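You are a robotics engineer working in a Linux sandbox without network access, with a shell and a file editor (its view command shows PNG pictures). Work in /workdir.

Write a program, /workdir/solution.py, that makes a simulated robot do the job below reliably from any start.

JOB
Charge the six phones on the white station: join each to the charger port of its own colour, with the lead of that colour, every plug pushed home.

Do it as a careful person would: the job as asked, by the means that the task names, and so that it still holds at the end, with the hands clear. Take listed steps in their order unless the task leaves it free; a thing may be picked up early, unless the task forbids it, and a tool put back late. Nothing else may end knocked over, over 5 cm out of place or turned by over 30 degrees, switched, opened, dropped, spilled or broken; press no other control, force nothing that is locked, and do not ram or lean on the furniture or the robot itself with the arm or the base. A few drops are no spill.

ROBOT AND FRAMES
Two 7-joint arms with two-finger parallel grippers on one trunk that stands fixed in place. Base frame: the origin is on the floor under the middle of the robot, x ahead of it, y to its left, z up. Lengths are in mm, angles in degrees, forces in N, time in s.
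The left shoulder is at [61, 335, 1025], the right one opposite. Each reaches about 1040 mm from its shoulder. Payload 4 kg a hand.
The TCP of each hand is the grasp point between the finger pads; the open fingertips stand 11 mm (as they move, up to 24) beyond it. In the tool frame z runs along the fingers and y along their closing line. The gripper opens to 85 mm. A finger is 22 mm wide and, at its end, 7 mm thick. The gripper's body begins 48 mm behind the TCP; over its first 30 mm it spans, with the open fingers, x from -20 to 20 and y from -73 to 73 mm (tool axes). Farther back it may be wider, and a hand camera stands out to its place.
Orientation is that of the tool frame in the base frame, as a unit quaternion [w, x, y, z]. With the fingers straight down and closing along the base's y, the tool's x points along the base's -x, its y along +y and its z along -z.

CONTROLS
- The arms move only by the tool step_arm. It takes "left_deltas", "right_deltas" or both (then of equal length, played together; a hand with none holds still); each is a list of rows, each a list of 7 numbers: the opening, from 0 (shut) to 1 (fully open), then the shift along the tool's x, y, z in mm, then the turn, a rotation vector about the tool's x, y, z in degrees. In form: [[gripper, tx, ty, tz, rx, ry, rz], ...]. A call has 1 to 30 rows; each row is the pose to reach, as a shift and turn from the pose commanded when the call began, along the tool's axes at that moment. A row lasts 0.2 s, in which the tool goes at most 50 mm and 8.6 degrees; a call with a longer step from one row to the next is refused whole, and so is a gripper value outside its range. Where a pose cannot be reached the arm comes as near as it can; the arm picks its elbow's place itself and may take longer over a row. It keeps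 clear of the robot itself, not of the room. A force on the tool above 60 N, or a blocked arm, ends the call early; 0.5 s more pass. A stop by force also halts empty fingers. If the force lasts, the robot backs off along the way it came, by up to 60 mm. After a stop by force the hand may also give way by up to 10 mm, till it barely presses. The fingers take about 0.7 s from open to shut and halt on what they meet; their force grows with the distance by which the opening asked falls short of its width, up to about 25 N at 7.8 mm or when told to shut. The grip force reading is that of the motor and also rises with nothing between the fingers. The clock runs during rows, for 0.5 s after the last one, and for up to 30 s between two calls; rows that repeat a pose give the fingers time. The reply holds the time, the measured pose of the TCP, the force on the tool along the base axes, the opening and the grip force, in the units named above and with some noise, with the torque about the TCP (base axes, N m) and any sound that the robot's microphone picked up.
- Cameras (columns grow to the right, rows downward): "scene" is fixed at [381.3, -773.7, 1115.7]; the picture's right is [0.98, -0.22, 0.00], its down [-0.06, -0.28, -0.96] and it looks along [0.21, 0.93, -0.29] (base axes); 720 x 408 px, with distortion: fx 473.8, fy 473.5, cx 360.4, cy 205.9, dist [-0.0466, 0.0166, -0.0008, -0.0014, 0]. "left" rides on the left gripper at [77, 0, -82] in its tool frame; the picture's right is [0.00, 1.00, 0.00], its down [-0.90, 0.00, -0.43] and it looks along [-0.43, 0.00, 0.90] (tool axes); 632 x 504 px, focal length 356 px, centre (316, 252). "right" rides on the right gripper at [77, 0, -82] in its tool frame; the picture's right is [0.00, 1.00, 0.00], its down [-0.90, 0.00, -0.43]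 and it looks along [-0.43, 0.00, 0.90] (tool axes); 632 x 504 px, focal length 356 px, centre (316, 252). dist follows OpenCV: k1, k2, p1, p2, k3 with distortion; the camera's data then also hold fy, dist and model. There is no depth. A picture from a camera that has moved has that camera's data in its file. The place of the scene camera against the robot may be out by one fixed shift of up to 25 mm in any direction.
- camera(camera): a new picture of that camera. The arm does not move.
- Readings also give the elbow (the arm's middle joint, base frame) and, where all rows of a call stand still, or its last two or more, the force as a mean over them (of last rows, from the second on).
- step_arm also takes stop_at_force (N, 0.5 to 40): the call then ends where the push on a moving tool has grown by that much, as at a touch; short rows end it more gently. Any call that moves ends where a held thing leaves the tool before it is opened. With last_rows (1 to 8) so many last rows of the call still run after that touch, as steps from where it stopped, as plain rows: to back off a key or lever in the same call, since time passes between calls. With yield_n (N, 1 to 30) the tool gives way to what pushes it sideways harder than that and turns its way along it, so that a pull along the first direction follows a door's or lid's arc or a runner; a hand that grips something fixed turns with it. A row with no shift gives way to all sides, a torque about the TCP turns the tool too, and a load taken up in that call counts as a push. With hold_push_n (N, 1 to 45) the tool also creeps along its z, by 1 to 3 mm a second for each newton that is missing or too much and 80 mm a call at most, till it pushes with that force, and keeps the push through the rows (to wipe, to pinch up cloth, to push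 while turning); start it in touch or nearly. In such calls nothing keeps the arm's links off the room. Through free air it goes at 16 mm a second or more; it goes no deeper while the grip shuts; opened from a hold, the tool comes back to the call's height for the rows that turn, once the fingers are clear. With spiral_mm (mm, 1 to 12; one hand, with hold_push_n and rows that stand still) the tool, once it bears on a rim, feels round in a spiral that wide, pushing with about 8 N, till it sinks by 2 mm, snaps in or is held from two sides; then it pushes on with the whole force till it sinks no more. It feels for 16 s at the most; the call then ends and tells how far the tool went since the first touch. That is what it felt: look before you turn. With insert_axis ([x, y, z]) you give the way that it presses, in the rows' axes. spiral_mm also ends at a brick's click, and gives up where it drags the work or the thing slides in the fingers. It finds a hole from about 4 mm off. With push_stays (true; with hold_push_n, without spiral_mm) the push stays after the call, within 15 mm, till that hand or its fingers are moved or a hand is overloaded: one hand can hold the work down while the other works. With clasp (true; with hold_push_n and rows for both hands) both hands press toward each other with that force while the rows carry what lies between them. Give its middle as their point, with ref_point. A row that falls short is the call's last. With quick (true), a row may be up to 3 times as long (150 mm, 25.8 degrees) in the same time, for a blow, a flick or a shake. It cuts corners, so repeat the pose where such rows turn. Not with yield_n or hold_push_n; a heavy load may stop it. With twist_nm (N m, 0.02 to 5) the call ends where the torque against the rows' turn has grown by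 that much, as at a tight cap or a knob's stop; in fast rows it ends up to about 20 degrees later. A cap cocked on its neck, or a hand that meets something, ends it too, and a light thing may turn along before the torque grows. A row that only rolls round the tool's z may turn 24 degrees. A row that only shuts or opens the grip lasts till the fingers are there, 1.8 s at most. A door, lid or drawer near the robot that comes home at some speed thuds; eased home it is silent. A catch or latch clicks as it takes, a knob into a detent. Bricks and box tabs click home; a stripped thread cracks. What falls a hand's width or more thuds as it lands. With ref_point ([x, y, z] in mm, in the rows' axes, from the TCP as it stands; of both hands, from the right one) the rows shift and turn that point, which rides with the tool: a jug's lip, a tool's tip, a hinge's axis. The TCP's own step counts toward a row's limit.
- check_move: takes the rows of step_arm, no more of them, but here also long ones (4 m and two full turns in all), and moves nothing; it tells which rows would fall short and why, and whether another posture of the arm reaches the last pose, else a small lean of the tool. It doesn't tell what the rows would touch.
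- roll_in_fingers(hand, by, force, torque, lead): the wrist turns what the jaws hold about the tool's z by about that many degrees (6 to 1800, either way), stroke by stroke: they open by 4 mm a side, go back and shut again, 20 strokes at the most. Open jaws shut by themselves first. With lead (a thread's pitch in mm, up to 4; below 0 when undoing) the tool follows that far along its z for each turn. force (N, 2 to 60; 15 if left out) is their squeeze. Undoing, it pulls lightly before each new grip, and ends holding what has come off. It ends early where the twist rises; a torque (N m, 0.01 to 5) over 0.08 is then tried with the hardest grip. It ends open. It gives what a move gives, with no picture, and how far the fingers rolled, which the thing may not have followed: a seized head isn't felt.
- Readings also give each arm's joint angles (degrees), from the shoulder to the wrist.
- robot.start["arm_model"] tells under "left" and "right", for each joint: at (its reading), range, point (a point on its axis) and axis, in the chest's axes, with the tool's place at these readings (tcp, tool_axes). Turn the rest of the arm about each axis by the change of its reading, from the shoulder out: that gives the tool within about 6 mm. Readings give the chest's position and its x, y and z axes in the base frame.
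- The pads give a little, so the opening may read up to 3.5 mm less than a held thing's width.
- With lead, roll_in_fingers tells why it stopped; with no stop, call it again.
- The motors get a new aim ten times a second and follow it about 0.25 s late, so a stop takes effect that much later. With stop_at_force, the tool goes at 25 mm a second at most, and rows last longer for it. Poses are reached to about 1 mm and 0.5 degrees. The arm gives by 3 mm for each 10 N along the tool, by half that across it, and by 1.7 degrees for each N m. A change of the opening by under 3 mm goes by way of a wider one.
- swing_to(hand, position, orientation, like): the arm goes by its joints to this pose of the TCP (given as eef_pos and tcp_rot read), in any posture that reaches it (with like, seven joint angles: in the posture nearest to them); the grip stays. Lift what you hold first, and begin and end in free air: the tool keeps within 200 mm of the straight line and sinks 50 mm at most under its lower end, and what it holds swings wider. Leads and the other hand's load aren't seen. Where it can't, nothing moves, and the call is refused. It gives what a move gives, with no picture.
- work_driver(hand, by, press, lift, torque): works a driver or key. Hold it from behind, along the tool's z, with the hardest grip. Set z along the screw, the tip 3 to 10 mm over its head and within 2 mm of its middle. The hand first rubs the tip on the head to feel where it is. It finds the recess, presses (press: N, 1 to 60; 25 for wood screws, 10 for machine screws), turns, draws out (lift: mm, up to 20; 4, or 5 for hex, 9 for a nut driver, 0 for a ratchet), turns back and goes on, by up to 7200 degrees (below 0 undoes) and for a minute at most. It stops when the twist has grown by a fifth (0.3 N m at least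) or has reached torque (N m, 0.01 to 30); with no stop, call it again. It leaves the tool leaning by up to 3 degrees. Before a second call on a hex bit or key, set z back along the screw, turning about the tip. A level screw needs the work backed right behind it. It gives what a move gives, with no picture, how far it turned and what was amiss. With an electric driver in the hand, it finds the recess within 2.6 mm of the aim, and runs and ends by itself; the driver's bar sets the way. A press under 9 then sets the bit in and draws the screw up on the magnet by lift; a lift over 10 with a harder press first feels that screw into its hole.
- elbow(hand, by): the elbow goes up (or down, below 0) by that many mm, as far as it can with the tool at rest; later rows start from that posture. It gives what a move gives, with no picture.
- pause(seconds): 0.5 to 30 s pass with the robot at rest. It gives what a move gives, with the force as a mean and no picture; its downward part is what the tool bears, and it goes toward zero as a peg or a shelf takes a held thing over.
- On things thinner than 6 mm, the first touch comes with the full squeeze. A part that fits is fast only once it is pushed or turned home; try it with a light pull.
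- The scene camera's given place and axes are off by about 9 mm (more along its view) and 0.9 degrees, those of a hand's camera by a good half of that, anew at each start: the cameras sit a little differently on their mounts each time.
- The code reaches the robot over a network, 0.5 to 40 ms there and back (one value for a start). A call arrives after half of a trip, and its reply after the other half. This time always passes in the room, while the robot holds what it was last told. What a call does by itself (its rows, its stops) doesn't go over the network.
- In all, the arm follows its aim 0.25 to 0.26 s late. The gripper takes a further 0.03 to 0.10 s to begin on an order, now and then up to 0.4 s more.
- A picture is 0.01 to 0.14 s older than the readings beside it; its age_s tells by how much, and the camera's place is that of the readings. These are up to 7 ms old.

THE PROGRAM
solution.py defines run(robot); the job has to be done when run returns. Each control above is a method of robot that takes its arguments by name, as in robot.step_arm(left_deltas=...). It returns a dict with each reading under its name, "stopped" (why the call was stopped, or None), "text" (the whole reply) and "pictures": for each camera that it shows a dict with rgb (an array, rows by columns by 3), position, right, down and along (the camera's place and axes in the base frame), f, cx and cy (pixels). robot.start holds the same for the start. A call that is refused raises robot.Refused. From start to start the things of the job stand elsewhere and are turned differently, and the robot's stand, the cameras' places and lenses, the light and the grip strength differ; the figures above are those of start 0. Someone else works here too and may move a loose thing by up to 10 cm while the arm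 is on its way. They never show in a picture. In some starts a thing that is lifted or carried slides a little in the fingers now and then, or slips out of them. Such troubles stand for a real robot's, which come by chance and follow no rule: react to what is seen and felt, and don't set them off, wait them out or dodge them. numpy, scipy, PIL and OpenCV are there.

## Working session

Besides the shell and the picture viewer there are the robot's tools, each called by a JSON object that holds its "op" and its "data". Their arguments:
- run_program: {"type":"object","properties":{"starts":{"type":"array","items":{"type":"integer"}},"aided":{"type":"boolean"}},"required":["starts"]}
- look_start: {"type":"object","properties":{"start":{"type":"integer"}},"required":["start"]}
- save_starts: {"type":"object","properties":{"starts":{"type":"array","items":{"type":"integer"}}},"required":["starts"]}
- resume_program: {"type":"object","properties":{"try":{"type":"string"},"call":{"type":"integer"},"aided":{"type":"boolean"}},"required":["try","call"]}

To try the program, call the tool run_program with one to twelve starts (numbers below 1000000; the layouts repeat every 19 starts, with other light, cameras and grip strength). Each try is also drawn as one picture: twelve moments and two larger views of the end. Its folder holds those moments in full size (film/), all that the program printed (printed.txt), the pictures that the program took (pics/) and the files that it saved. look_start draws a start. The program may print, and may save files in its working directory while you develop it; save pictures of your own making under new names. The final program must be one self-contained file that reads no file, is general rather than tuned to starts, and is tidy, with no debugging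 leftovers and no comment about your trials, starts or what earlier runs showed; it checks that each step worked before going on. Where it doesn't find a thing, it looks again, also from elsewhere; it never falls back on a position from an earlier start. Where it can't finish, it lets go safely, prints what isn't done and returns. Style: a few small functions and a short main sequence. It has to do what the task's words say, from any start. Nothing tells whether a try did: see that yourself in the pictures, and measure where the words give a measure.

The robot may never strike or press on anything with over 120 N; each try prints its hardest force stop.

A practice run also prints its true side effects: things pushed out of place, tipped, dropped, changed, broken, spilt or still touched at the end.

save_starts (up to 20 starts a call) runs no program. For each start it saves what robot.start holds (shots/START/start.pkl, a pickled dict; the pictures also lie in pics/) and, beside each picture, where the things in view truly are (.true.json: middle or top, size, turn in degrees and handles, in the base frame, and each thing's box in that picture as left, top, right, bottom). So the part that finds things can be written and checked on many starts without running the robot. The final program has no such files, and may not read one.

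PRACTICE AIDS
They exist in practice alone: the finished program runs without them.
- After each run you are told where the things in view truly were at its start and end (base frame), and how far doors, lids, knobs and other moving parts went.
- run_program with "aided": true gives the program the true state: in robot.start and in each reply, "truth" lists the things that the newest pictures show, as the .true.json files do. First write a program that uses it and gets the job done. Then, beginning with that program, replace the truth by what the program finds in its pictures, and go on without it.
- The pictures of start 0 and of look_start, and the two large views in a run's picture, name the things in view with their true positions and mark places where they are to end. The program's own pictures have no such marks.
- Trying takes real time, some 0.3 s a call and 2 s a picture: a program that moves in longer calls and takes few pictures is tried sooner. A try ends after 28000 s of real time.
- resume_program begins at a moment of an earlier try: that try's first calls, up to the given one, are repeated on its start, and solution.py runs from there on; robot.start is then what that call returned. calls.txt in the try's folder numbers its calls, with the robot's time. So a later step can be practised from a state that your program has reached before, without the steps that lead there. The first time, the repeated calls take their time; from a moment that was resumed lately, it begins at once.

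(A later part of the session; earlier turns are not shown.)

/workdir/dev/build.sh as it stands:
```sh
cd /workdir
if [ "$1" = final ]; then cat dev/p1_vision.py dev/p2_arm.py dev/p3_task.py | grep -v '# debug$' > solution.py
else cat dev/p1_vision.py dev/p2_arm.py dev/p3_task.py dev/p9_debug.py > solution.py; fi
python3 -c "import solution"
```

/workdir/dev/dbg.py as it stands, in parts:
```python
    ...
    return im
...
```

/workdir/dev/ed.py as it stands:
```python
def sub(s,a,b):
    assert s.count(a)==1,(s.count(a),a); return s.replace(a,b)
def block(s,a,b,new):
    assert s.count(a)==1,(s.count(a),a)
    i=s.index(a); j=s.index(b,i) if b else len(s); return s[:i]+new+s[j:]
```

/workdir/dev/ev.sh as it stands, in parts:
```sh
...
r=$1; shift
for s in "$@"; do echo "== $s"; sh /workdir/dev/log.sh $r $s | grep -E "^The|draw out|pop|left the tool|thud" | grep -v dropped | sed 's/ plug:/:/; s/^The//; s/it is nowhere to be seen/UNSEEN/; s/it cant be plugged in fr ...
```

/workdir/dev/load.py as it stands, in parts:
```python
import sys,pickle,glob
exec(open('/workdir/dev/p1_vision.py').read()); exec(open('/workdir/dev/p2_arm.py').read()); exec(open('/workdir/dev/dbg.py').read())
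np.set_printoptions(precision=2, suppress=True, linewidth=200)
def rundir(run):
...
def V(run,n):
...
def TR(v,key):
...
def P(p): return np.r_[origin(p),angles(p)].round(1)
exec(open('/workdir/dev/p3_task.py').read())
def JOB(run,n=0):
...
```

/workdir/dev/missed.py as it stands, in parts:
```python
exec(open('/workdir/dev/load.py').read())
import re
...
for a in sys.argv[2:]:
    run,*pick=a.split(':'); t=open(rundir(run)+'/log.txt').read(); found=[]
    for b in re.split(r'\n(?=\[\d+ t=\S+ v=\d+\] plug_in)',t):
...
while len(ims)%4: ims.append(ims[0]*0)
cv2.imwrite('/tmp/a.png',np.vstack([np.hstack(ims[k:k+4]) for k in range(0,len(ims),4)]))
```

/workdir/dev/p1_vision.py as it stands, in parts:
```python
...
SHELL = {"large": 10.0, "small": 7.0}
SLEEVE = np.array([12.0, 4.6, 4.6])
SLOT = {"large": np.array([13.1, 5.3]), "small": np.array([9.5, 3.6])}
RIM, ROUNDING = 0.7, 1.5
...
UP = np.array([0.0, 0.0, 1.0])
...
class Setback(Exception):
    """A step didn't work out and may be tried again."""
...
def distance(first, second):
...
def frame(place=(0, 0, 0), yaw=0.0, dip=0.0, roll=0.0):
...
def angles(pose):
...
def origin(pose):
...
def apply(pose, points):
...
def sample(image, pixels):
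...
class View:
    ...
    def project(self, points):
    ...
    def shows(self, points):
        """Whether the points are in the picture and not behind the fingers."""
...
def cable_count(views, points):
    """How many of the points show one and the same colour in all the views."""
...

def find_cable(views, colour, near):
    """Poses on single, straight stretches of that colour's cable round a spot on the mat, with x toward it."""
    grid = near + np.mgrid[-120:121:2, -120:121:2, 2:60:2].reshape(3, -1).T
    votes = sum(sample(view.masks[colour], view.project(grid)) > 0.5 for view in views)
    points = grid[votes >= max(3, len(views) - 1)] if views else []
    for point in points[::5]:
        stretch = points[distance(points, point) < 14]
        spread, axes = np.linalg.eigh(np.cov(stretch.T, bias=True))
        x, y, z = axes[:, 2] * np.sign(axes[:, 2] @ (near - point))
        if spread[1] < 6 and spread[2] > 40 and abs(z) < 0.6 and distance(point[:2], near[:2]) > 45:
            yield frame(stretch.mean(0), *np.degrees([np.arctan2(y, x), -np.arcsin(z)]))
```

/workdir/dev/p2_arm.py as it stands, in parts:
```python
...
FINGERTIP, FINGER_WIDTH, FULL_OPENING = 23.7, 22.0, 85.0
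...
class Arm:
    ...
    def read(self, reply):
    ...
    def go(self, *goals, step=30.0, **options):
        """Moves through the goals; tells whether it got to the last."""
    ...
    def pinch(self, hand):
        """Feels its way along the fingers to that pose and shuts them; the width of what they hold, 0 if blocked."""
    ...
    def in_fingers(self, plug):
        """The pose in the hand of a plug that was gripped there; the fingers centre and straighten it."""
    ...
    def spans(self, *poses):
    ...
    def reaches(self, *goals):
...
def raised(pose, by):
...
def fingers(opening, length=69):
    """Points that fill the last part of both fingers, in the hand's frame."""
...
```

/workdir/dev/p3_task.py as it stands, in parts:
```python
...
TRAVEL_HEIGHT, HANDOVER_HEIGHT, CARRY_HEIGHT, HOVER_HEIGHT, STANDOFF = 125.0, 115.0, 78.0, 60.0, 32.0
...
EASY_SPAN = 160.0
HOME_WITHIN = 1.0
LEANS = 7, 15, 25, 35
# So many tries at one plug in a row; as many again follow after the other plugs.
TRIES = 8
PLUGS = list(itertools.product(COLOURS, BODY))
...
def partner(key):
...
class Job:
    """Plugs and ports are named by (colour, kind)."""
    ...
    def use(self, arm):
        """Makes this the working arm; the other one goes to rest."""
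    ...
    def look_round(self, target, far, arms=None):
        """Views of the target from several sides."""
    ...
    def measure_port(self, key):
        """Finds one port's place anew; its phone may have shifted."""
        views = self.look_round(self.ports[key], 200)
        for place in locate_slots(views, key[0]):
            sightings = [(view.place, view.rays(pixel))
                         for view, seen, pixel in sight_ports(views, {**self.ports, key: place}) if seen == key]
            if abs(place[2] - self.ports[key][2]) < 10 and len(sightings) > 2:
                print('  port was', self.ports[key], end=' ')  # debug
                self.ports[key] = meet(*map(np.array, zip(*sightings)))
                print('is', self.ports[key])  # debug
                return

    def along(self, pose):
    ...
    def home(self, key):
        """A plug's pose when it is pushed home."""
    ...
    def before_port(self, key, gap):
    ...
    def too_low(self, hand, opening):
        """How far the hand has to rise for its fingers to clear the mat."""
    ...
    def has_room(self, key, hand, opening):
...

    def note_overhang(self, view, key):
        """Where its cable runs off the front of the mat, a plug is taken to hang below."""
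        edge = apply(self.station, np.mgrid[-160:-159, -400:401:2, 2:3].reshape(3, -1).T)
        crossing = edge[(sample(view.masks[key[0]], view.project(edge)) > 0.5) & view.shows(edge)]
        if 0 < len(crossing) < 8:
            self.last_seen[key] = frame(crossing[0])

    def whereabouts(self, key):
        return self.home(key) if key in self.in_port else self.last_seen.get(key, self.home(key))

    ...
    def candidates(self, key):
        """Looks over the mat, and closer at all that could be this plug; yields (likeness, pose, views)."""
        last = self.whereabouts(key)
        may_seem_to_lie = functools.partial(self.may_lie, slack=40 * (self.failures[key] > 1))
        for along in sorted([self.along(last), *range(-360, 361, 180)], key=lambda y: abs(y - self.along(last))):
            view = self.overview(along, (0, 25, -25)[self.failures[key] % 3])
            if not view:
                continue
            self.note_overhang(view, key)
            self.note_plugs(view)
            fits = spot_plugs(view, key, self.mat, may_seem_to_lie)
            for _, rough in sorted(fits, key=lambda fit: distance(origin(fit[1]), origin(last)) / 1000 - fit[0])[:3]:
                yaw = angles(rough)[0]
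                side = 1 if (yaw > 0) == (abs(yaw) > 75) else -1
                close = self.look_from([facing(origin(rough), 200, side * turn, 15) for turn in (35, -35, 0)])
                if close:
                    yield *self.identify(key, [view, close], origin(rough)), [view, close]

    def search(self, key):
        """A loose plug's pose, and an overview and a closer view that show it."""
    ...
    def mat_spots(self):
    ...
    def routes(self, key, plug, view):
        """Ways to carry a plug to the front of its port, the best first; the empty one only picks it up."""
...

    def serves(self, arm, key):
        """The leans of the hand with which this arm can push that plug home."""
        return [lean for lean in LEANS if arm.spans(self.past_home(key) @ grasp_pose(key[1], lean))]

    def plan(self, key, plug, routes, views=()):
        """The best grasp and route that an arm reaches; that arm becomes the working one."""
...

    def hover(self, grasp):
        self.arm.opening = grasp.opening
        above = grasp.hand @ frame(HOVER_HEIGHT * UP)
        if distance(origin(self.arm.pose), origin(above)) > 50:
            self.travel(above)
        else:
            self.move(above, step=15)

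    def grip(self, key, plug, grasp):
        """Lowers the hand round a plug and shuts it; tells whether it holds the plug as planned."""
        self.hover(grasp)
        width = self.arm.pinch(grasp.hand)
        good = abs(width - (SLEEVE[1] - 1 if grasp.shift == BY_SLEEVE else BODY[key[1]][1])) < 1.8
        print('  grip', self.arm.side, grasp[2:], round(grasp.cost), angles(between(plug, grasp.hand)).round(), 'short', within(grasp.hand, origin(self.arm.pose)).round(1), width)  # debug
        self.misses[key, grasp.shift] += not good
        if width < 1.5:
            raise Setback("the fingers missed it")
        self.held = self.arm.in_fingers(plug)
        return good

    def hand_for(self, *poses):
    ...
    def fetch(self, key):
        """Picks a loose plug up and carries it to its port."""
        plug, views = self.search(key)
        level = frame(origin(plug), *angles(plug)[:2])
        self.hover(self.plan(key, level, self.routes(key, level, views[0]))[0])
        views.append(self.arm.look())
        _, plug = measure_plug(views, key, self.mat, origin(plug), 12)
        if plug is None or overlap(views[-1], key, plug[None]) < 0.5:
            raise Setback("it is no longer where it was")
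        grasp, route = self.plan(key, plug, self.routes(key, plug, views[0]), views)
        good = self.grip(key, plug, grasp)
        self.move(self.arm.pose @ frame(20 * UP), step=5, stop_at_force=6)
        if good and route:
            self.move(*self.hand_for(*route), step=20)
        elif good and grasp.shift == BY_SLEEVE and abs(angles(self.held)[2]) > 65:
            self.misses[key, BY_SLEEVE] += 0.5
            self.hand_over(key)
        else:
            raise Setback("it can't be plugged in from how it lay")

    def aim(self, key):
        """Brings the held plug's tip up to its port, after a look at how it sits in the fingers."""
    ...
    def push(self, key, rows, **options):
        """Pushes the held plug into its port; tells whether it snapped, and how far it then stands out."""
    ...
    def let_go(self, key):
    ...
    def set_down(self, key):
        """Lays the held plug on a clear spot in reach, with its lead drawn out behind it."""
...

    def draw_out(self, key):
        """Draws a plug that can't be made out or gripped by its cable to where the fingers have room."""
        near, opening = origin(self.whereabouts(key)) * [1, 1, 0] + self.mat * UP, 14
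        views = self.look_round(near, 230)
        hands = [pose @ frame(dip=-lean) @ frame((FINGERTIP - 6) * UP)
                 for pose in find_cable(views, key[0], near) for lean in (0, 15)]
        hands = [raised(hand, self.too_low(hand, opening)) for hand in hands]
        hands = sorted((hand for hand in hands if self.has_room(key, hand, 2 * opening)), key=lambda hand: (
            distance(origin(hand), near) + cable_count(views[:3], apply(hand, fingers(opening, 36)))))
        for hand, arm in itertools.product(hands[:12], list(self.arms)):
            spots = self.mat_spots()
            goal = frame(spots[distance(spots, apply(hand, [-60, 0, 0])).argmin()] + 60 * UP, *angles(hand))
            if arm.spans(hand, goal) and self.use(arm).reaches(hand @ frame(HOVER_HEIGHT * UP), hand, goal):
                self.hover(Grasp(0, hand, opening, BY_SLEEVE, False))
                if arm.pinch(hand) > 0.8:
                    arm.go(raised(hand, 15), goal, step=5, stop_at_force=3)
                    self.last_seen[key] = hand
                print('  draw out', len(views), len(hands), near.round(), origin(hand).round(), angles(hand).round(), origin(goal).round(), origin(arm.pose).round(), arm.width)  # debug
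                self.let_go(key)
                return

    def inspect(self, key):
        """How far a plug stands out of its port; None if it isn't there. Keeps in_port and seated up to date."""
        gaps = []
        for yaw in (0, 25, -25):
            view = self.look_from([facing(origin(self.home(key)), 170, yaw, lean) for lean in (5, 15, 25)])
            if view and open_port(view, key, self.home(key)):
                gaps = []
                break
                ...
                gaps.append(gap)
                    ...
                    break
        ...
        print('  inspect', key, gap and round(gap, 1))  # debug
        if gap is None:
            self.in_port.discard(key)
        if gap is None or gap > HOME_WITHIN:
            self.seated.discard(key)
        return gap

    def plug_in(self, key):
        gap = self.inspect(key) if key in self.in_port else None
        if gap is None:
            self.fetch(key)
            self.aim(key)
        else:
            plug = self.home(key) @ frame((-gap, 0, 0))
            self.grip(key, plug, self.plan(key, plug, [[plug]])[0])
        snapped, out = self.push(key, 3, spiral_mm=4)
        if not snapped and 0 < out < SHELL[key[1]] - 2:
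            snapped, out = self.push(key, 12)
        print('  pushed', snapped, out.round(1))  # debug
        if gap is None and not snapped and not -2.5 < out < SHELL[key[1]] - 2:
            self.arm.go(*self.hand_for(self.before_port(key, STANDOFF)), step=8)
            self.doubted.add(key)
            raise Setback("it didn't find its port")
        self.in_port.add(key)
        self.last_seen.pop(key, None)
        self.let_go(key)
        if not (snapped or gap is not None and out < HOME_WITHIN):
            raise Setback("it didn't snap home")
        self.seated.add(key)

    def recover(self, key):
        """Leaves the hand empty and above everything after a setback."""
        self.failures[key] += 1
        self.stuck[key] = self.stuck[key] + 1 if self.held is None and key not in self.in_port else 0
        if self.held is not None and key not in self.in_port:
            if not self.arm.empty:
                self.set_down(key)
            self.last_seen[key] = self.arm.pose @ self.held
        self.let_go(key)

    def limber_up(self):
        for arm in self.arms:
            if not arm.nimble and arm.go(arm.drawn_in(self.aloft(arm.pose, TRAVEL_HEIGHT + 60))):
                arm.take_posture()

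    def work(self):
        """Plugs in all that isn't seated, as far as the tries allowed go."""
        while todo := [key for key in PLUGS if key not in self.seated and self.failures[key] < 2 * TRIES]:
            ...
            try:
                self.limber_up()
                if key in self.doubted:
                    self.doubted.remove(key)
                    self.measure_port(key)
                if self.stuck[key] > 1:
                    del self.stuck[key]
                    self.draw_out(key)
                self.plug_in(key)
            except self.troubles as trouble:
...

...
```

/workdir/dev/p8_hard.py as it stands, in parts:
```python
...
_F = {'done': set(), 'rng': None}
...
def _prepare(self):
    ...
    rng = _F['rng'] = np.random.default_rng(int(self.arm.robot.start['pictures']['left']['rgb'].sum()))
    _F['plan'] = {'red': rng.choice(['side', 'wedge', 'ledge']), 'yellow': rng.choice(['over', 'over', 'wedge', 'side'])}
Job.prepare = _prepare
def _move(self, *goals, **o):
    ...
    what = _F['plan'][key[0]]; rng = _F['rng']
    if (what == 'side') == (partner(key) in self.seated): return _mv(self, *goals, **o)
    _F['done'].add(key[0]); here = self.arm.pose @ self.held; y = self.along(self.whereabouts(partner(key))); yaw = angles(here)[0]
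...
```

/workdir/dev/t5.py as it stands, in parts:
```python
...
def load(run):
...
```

```bash
cd /workdir; cat > /tmp/e.py <<'E'
exec(open('/workdir/dev/ed.py').read())
f='/workdir/dev/p1_vision.py'; s=open(f).read()
s=block(s,'def find_cable(',None,'''def follow_cable(views, colour, plug):
    """Poses along the cable from this plug on, with x onward, as far as the views show it."""
    bends = np.mgrid[-42:43:6, -30:31:6].reshape(2, -1).T
    turns = np.array([frame((0, 0, 0), *bend) for bend in bends])
    trail = [plug @ frame((-25, 0, 0), 180)]
    while len(trail) * CABLE_STEP < CABLE_LENGTH:
        options = trail[-1] @ turns
        ahead = origin(options) + np.multiply.outer(np.arange(4, 17, 2), options[:, :3, 0])
        shown = np.array([view.shows(ahead) for view in views])
        coloured = shown * [sample(view.masks[colour], view.project(ahead)) for view in views]
        votes = np.mean(coloured.sum(0) / np.maximum(shown.sum(0), 3), 0) - 0.002 * np.hypot(*bends.T)
        if votes.max() < 0.5:
            break
        trail.append(options[votes.argmax()] @ frame((CABLE_STEP, 0, 0)))
    return trail
''')
s=sub(s,'SLOT = {','CABLE_LENGTH, CABLE_STEP = 260.0, 6.0\nSLOT = {')
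open(f,'w').write(s)
E
python3 /tmp/e.py; cat > /tmp/t.py <<'E'
exec(open('/workdir/dev/load.py').read())
import re,time
ims=[]
for s in range(190,198):
    run=f'23/{s}'; j=JOB(run); L=open(rundir(run)+'/log.txt').read().split('\n'); done=set()
    for i,l in enumerate(L):
        if 'draw out' in l:
            m=re.search(r"v=(\d+)\] plug_in \('(\w+)', '(\w+)'",next(x for x in L[i:] if 'plug_in' in x)); n=int(m[1]); key=(m[2],m[3])
            if key in done: continue
            done.add(key)
            vs=[V(run,k) for k in range(n-5,n+1)]; o=partner(key); t=next((TR(v,o) for v in vs if TR(v,o) is not None),None)
            if t is None: continue
            t0=time.time()
            starts=[j.home(o)] if distance(origin(t),origin(j.home(o)))<5 else [frame(origin(t)+[4,-4,0],y) for y in range(0,360,10)]
            tr=max((follow_cable(vs,key[0],p) for p in starts),key=len); tk=TR(vs[3],key)
            print(s,key,len(starts),len(tr),P(tr[-1])[:3],None if tk is None else apply(tk,[-25,0,0]).round(),round(time.time()-t0,1))
            im=vs[3].rgb[...,::-1].copy()
            for p in vs[3].project(origin(np.array(tr))): cv2.circle(im,tuple(int(x) for x in p),3,(0,255,0),-1)
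            im=cv2.resize(im,None,fx=.55,fy=.55,interpolation=cv2.INTER_AREA); cv2.putText(im,f'{s} {key[0]}',(3,14),0,.5,(0,255,255),1); ims.append(im)
while len(ims)%4: ims.append(0*ims[0])
cv2.imwrite('/tmp/a.png',np.vstack([np.hstack(ims[i:i+4]) for i in range(0,len(ims),4)]))
E
python3 /tmp/t.py
```

```text
190 ('red', 'large') 1 1 [676.7 127.6 823.5] [671. 115. 808.] 0.0
191 ('yellow', 'large') 1 1 [686.2 101.8 823.3] [638.  77. 791.] 0.0
192 ('red', 'large') 36 44 [607.8 315.6 700.9] [615. 118. 772.] 0.3
192 ('yellow', 'small') 1 17 [510.8  50.2 777.9] [621.  41. 819.] 0.0
193 ('red', 'large') 1 1 [675.6 130.8 823.7] [665. 116. 808.] 0.0
193 ('yellow', 'large') 1 1 [676.5  42.7 823.7] [502.   7. 671.] 0.0
194 ('red', 'large') 1 1 [671.6 224.4 823.4] [658. 250. 815.] 0.0
195 ('red', 'small') 36 44 [612.3  44.8 776.8] [615.  68. 779.] 0.4
195 ('yellow', 'small') 1 1 [661.5 189.9 788.3] [656. 183. 795.] 0.0
196 ('red', 'large') 1 44 [558.6  49.4 795.8] [571.  32. 803.] 0.1
196 ('yellow', 'large') 1 1 [576.8 -20.  823.6] [402. -56. 672.] 0.0
197 ('yellow', 'large') 1 1 [578.8  34.6 823.8] [402.   0. 669.] 0.0
197 ('red', 'large') 36 44 [505.3 -69.2 782.9] [527. -78. 772.] 0.4
```

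View /tmp/a.png

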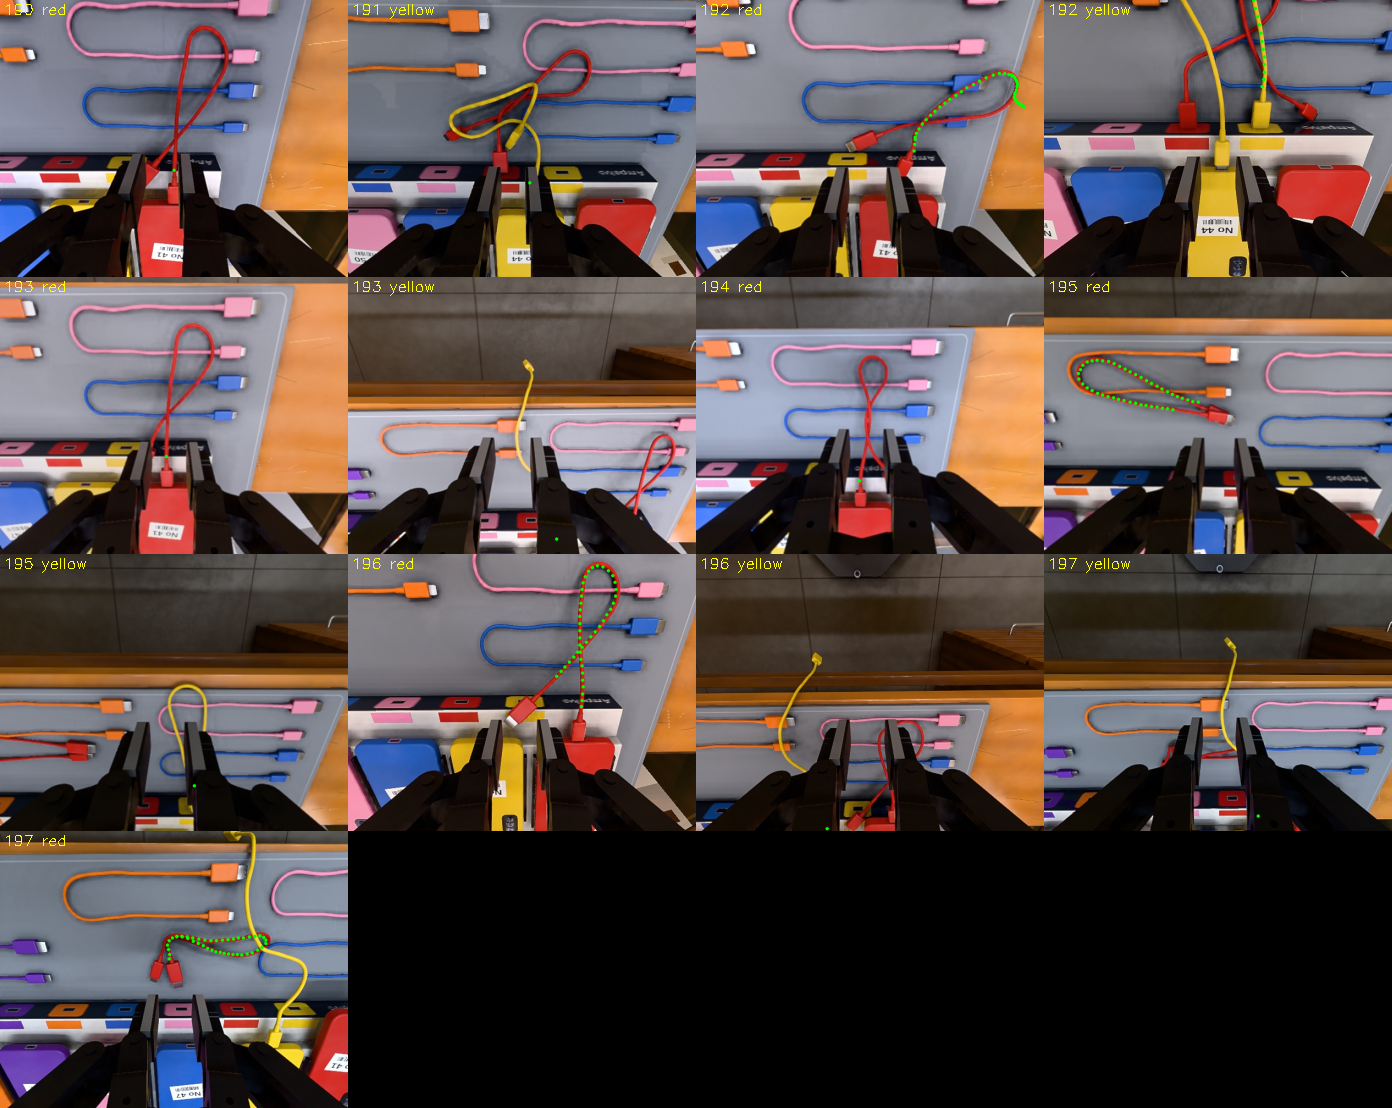

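```bash
cd /workdir; cat > /tmp/e.py <<'E'
exec(open('/workdir/dev/ed.py').read())
f='/workdir/dev/p1_vision.py'; s=open(f).read()
s=sub(s,'def follow_cable(views, colour, plug):','def follow_cable(views, colour, plug, mat):')
s=sub(s,'as far as the views show it."""','as far as the views show it above the mat."""')
s=sub(s,'''        shown = np.array([view.shows(ahead) for view in views])
''','''        shown = np.array([view.shows(ahead) & (ahead[..., 2] > mat - 2) for view in views])
''')
s=sub(s,'CABLE_LENGTH, CABLE_STEP = 260.0','CABLE_LENGTH, CABLE_STEP = 270.0')
open(f,'w').write(s)
f='/workdir/dev/p3_task.py'; s=open(f).read()
s=block(s,'    def note_overhang(','    def whereabouts','')
s=sub(s,'            self.note_overhang(view, key)\n','')
s=block(s,'    def draw_out(self, key):','    def inspect(','''    def draw_out(self, key):
        """Draws a plug that can't be made out or gripped into the open by its cable."""
        for (_, hand, goal), arm in itertools.product(self.cable_pulls(key), list(self.arms)):
            if arm.spans(hand, goal) and self.use(arm).reaches(hand @ frame(HOVER_HEIGHT * UP), hand, goal):
                self.hover(hand, CABLE_OPENING)
                if arm.pinch(hand) > 0.8:
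                    arm.go(raised(hand, 15), goal, step=5, stop_at_force=3)
                    self.last_seen[key] = hand
                print('  draw out', origin(hand).round(), angles(hand).round(), origin(goal).round(), origin(arm.pose).round(), arm.width)  # debug
                self.let_go(key)
                return

''')
s=sub(s,'''    def serves(self, arm, key):
''','''    def cable_pulls(self, key):
        """Ways to pull a plug's cable that leave it slack at the other plug, as (cost, hand, goal), the best first."""
        start, spots = self.whereabouts(partner(key)), self.mat_spots() + 40 * UP
        views = self.look_round(apply(self.station, [-25, self.along(start), 30]), 260)
        turns = [0] if partner(key) in self.in_port else range(0, 360, 10)
        trails = [follow_cable(views, key[0], start @ frame(yaw=turn), self.mat) for turn in turns if views]
        trail, pulls = max(trails, key=len, default=[]), []
        print('  trail', len(views), len(trail))  # debug
        for index, lean in itertools.product(range(len(trail))[16:][-12:], (0, 20)):
            place, length = origin(trail[index]), index * CABLE_STEP
            hand = frame(place, (angles(trail[index])[0] + 90) % 180 - 90, -lean) @ frame((FINGERTIP - 6) * UP)
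            hand = raised(hand, self.too_low(hand, CABLE_OPENING))
            gain = np.minimum(distance(spots, origin(trail[-1])), CABLE_LENGTH + 70 - length)
            strain = np.maximum(distance(spots, origin(trail[0])) + 35 - length, 0)
            spot = spots[np.argmax(gain - 5 * strain - 0.3 * distance(spots, origin(trail[index - 12])))]
            if self.has_room(key, hand, 2 * CABLE_OPENING):
                cost = cable_count(views[::2], apply(hand, fingers(CABLE_OPENING, 36))) - 0.5 * length
                pulls.append((cost, hand, frame(spot - place) @ hand))
        return sorted(pulls, key=lambda pull: pull[0])

    def serves(self, arm, key):
''')
s=sub(s,'''    def hover(self, grasp):
        self.arm.opening = grasp.opening
        above = grasp.hand @ frame(HOVER_HEIGHT * UP)
''','''    def hover(self, hand, opening):
        self.arm.opening = opening
        above = hand @ frame(HOVER_HEIGHT * UP)
''')
s=sub(s,'        self.hover(grasp)\n','        self.hover(grasp.hand, grasp.opening)\n')
s=sub(s,'''        self.hover(self.plan(key, level, self.routes(key, level, views[0]))[0])
''','''        grasp, _ = self.plan(key, level, self.routes(key, level, views[0]))
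        self.hover(grasp.hand, grasp.opening)
''')
s=sub(s,'LEANS = 7,','CABLE_OPENING = 14.0\nLEANS = 7,')
s=block(s,'    def plug_in(self, key):','    def limber_up','''    def plug_in(self, key):
        gap = self.inspect(key) if key in self.in_port else None
        if gap is None:
            self.fetch(key)
            self.aim(key)
        else:
            plug = self.home(key) @ frame((-gap, 0, -SAG))
            self.grip(key, plug, self.plan(key, plug, [[plug]])[0])
        self.in_port.add(key)
        self.last_seen.pop(key, None)
        snapped, out = self.push(key, 3, spiral_mm=4)
        if not snapped and 0 < out < SHELL[key[1]] - 2:
            snapped, out = self.push(key, 12)
        print('  pushed', snapped, out.round(1))  # debug
        if gap is None and not snapped and not -2.5 < out < SHELL[key[1]] - 2:
            self.in_port.remove(key)
            self.doubted.add(key)
            self.arm.go(*self.hand_for(self.before_port(key, STANDOFF)), step=8)
            raise Setback("it didn't find its port")
        if out < -6:  # the phone has slid back
            self.ports[key] = self.ports[key] - (out + 2) * self.station[:3, 0]
        self.let_go(key)
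        if not (snapped or gap is not None and out < HOME_WITHIN):
            raise Setback("it didn't snap home")
        self.seated.add(key)

    def unstick(self, key):
        """Changes something after tries in which the fingers didn't get hold of a plug."""
        del self.stuck[key]
        if key in self.in_port:
            self.in_port.remove(key)
            self.doubted.add(key)
        else:
            self.draw_out(key)

    def recover(self, key):
        """Leaves the hand empty and above everything after a setback."""
        self.failures[key] += 1
        if self.held is not None and key not in self.in_port:
            if not self.arm.empty:
                self.set_down(key)
            self.last_seen[key] = self.arm.pose @ self.held
        self.let_go(key)

''')
s=sub(s,'''                if self.stuck[key] > 1:
                    del self.stuck[key]
                    self.draw_out(key)
''','''                self.stuck[key] += 1
''')
s=sub(s,'''                self.limber_up()
''','''                self.limber_up()
                if self.stuck[key] > 1:
                    self.unstick(key)
''')
s=sub(s,'''        self.held = self.arm.in_fingers(plug)
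        return good
''','''        self.held, self.stuck[key] = self.arm.in_fingers(plug), 0
        return good
''')
s=sub(s,'HOME_WITHIN = 1.0\n','HOME_WITHIN = 1.0\n# How far a plug that is only partly in its port may hang down.\nSAG = 4.0\n')
s=sub(s,'''        if gap is None:
            self.in_port.discard(key)
''','''        if gap is None:
            self.in_port.discard(key)
            if key[1] == "small":
                self.doubted.add(key)
''')
open(f,'w').write(s)
E
python3 /tmp/e.py; sh dev/build.sh; grep -n "doubted" dev/p3_task.py
```

```text
42:        self.last_seen, self.in_port, self.seated, self.doubted = {}, set(), set(), set()
120:                    self.doubted = {key for key in PLUGS if counts[key] < 3}
490:                self.doubted.add(key)
511:            self.doubted.add(key)
526:            self.doubted.add(key)
552:                if key in self.doubted:
553:                    self.doubted.remove(key)
```

```bash
cd /workdir; cat > /tmp/e.py <<'E'
exec(open('/workdir/dev/ed.py').read())
f='/workdir/dev/p3_task.py'; s=open(f).read()
s=sub(s,'''            if key[1] == "small":
                self.doubted.add(key)
''','''            self.doubted.add(key)
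''')
s=sub(s,'''                if key in self.doubted:
                    self.doubted.remove(key)
                    self.measure_port(key)
''','')
s=sub(s,'''        plug, views = self.search(key)
''','''        if key in self.doubted:
            self.measure_port(key)
        plug, views = self.search(key)
''')
s=sub(s,'''        views = self.look_round(self.ports[key], 200)
''','''        self.doubted.discard(key)
        views = self.look_round(self.ports[key], 200)
''')
open(f,'w').write(s)
f='/workdir/dev/p8_hard.py'; s=open(f).read()
s=sub(s,"{'red': rng.choice(['side', 'wedge', 'ledge']), 'yellow': rng.choice(['over', 'over', 'wedge', 'side'])}","{'red': rng.choice(['aim', 'wedge', 'ledge', 'mouth', 'side']), 'yellow': rng.choice(['over', 'over', 'wedge', 'aim', 'mouth', 'side'])}")
s=sub(s,"    if (what == 'side') ==","    if what in ('aim', 'mouth') or (what == 'side') ==")
s+='''_push = Job.push
def _push2(self, key, *a, **o):
    what = _F['plan'][key[0]]
    if key[1] != 'small' or key[0] in _F['done'] or what not in ('aim', 'mouth'): return _push(self, key, *a, **o)
    _F['done'].add(key[0])
    if what == 'mouth': self.arm.go(*self.hand_for(self.before_port(key, -3)), step=2, stop_at_force=4)
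    self.arm.grip(22); self.arm.go(raised(self.arm.pose, 30)); self.arm.grip(0)
    print('The DROP', key, what)
    raise Setback('dropped')
Job.push = _push2
'''
open(f,'w').write(s)
E
python3 /tmp/e.py; sh dev/build.sh; cat dev/p8_hard.py >> solution.py; python3 -c "import solution"
cat > /tmp/t.py <<'E'
exec(open('/workdir/dev/load.py').read())
import re,time
for s in (195,196,197):
    run=f'23/{s}'; L=open(rundir(run)+'/log.txt').read().split('\n')
    i=next(i for i,l in enumerate(L) if 'draw out' in l)
    m=re.search(r"v=(\d+)\] plug_in \('(\w+)', '(\w+)'",next(x for x in L[i:] if 'plug_in' in x)); n=int(m[1]); key=(m[2],m[3])
    vs=[V(run,k) for k in range(n-5,n+1)]; j=JOB(run,3); j.look_round=lambda *a: vs; t=time.time()
    p=j.cable_pulls(key); print(s,key,j.in_port,len(p),time.time()-t)
    for c,h,g in p[:3]: print('  ',c,P(h),P(g))
E
python3 /tmp/t.py
```

```text
  trail 6 45
195 ('red', 'small') set() 24 0.4208250045776367
   -129.0 [611.   33.4 794.2  83.8 -20.    0. ] [593.8 -35.8 825.   83.8 -20.    0. ]
   -126.0 [610.4  27.5 794.2  84.1 -20.    0. ] [593.9 -45.8 825.7  84.1 -20.    0. ]
   -125.0 [611.6  39.3 794.2  83.8 -20.    0. ] [598.8 -30.8 824.3  83.8 -20.    0. ]
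  trail 6 45
196 ('red', 'large') {('red', 'small')} 22 0.13001322746276855
   -121.0 [562.1  44.8 814.9 -52.6   0.    0. ] [505.1  98.1 825.3 -52.6   0.    0. ]
   -117.0 [558.4  49.6 813.8 -52.6 -20.    0. ] [501.5 102.9 824.2 -52.6 -20.    0. ]
   -112.0 [549.6  57.2 811.4 -40.7   0.    0. ] [485.1  98.2 825.3 -40.7   0.    0. ]
  trail 6 1
197 ('yellow', 'large') {('red', 'small')} 0 0.1506330966949463
```

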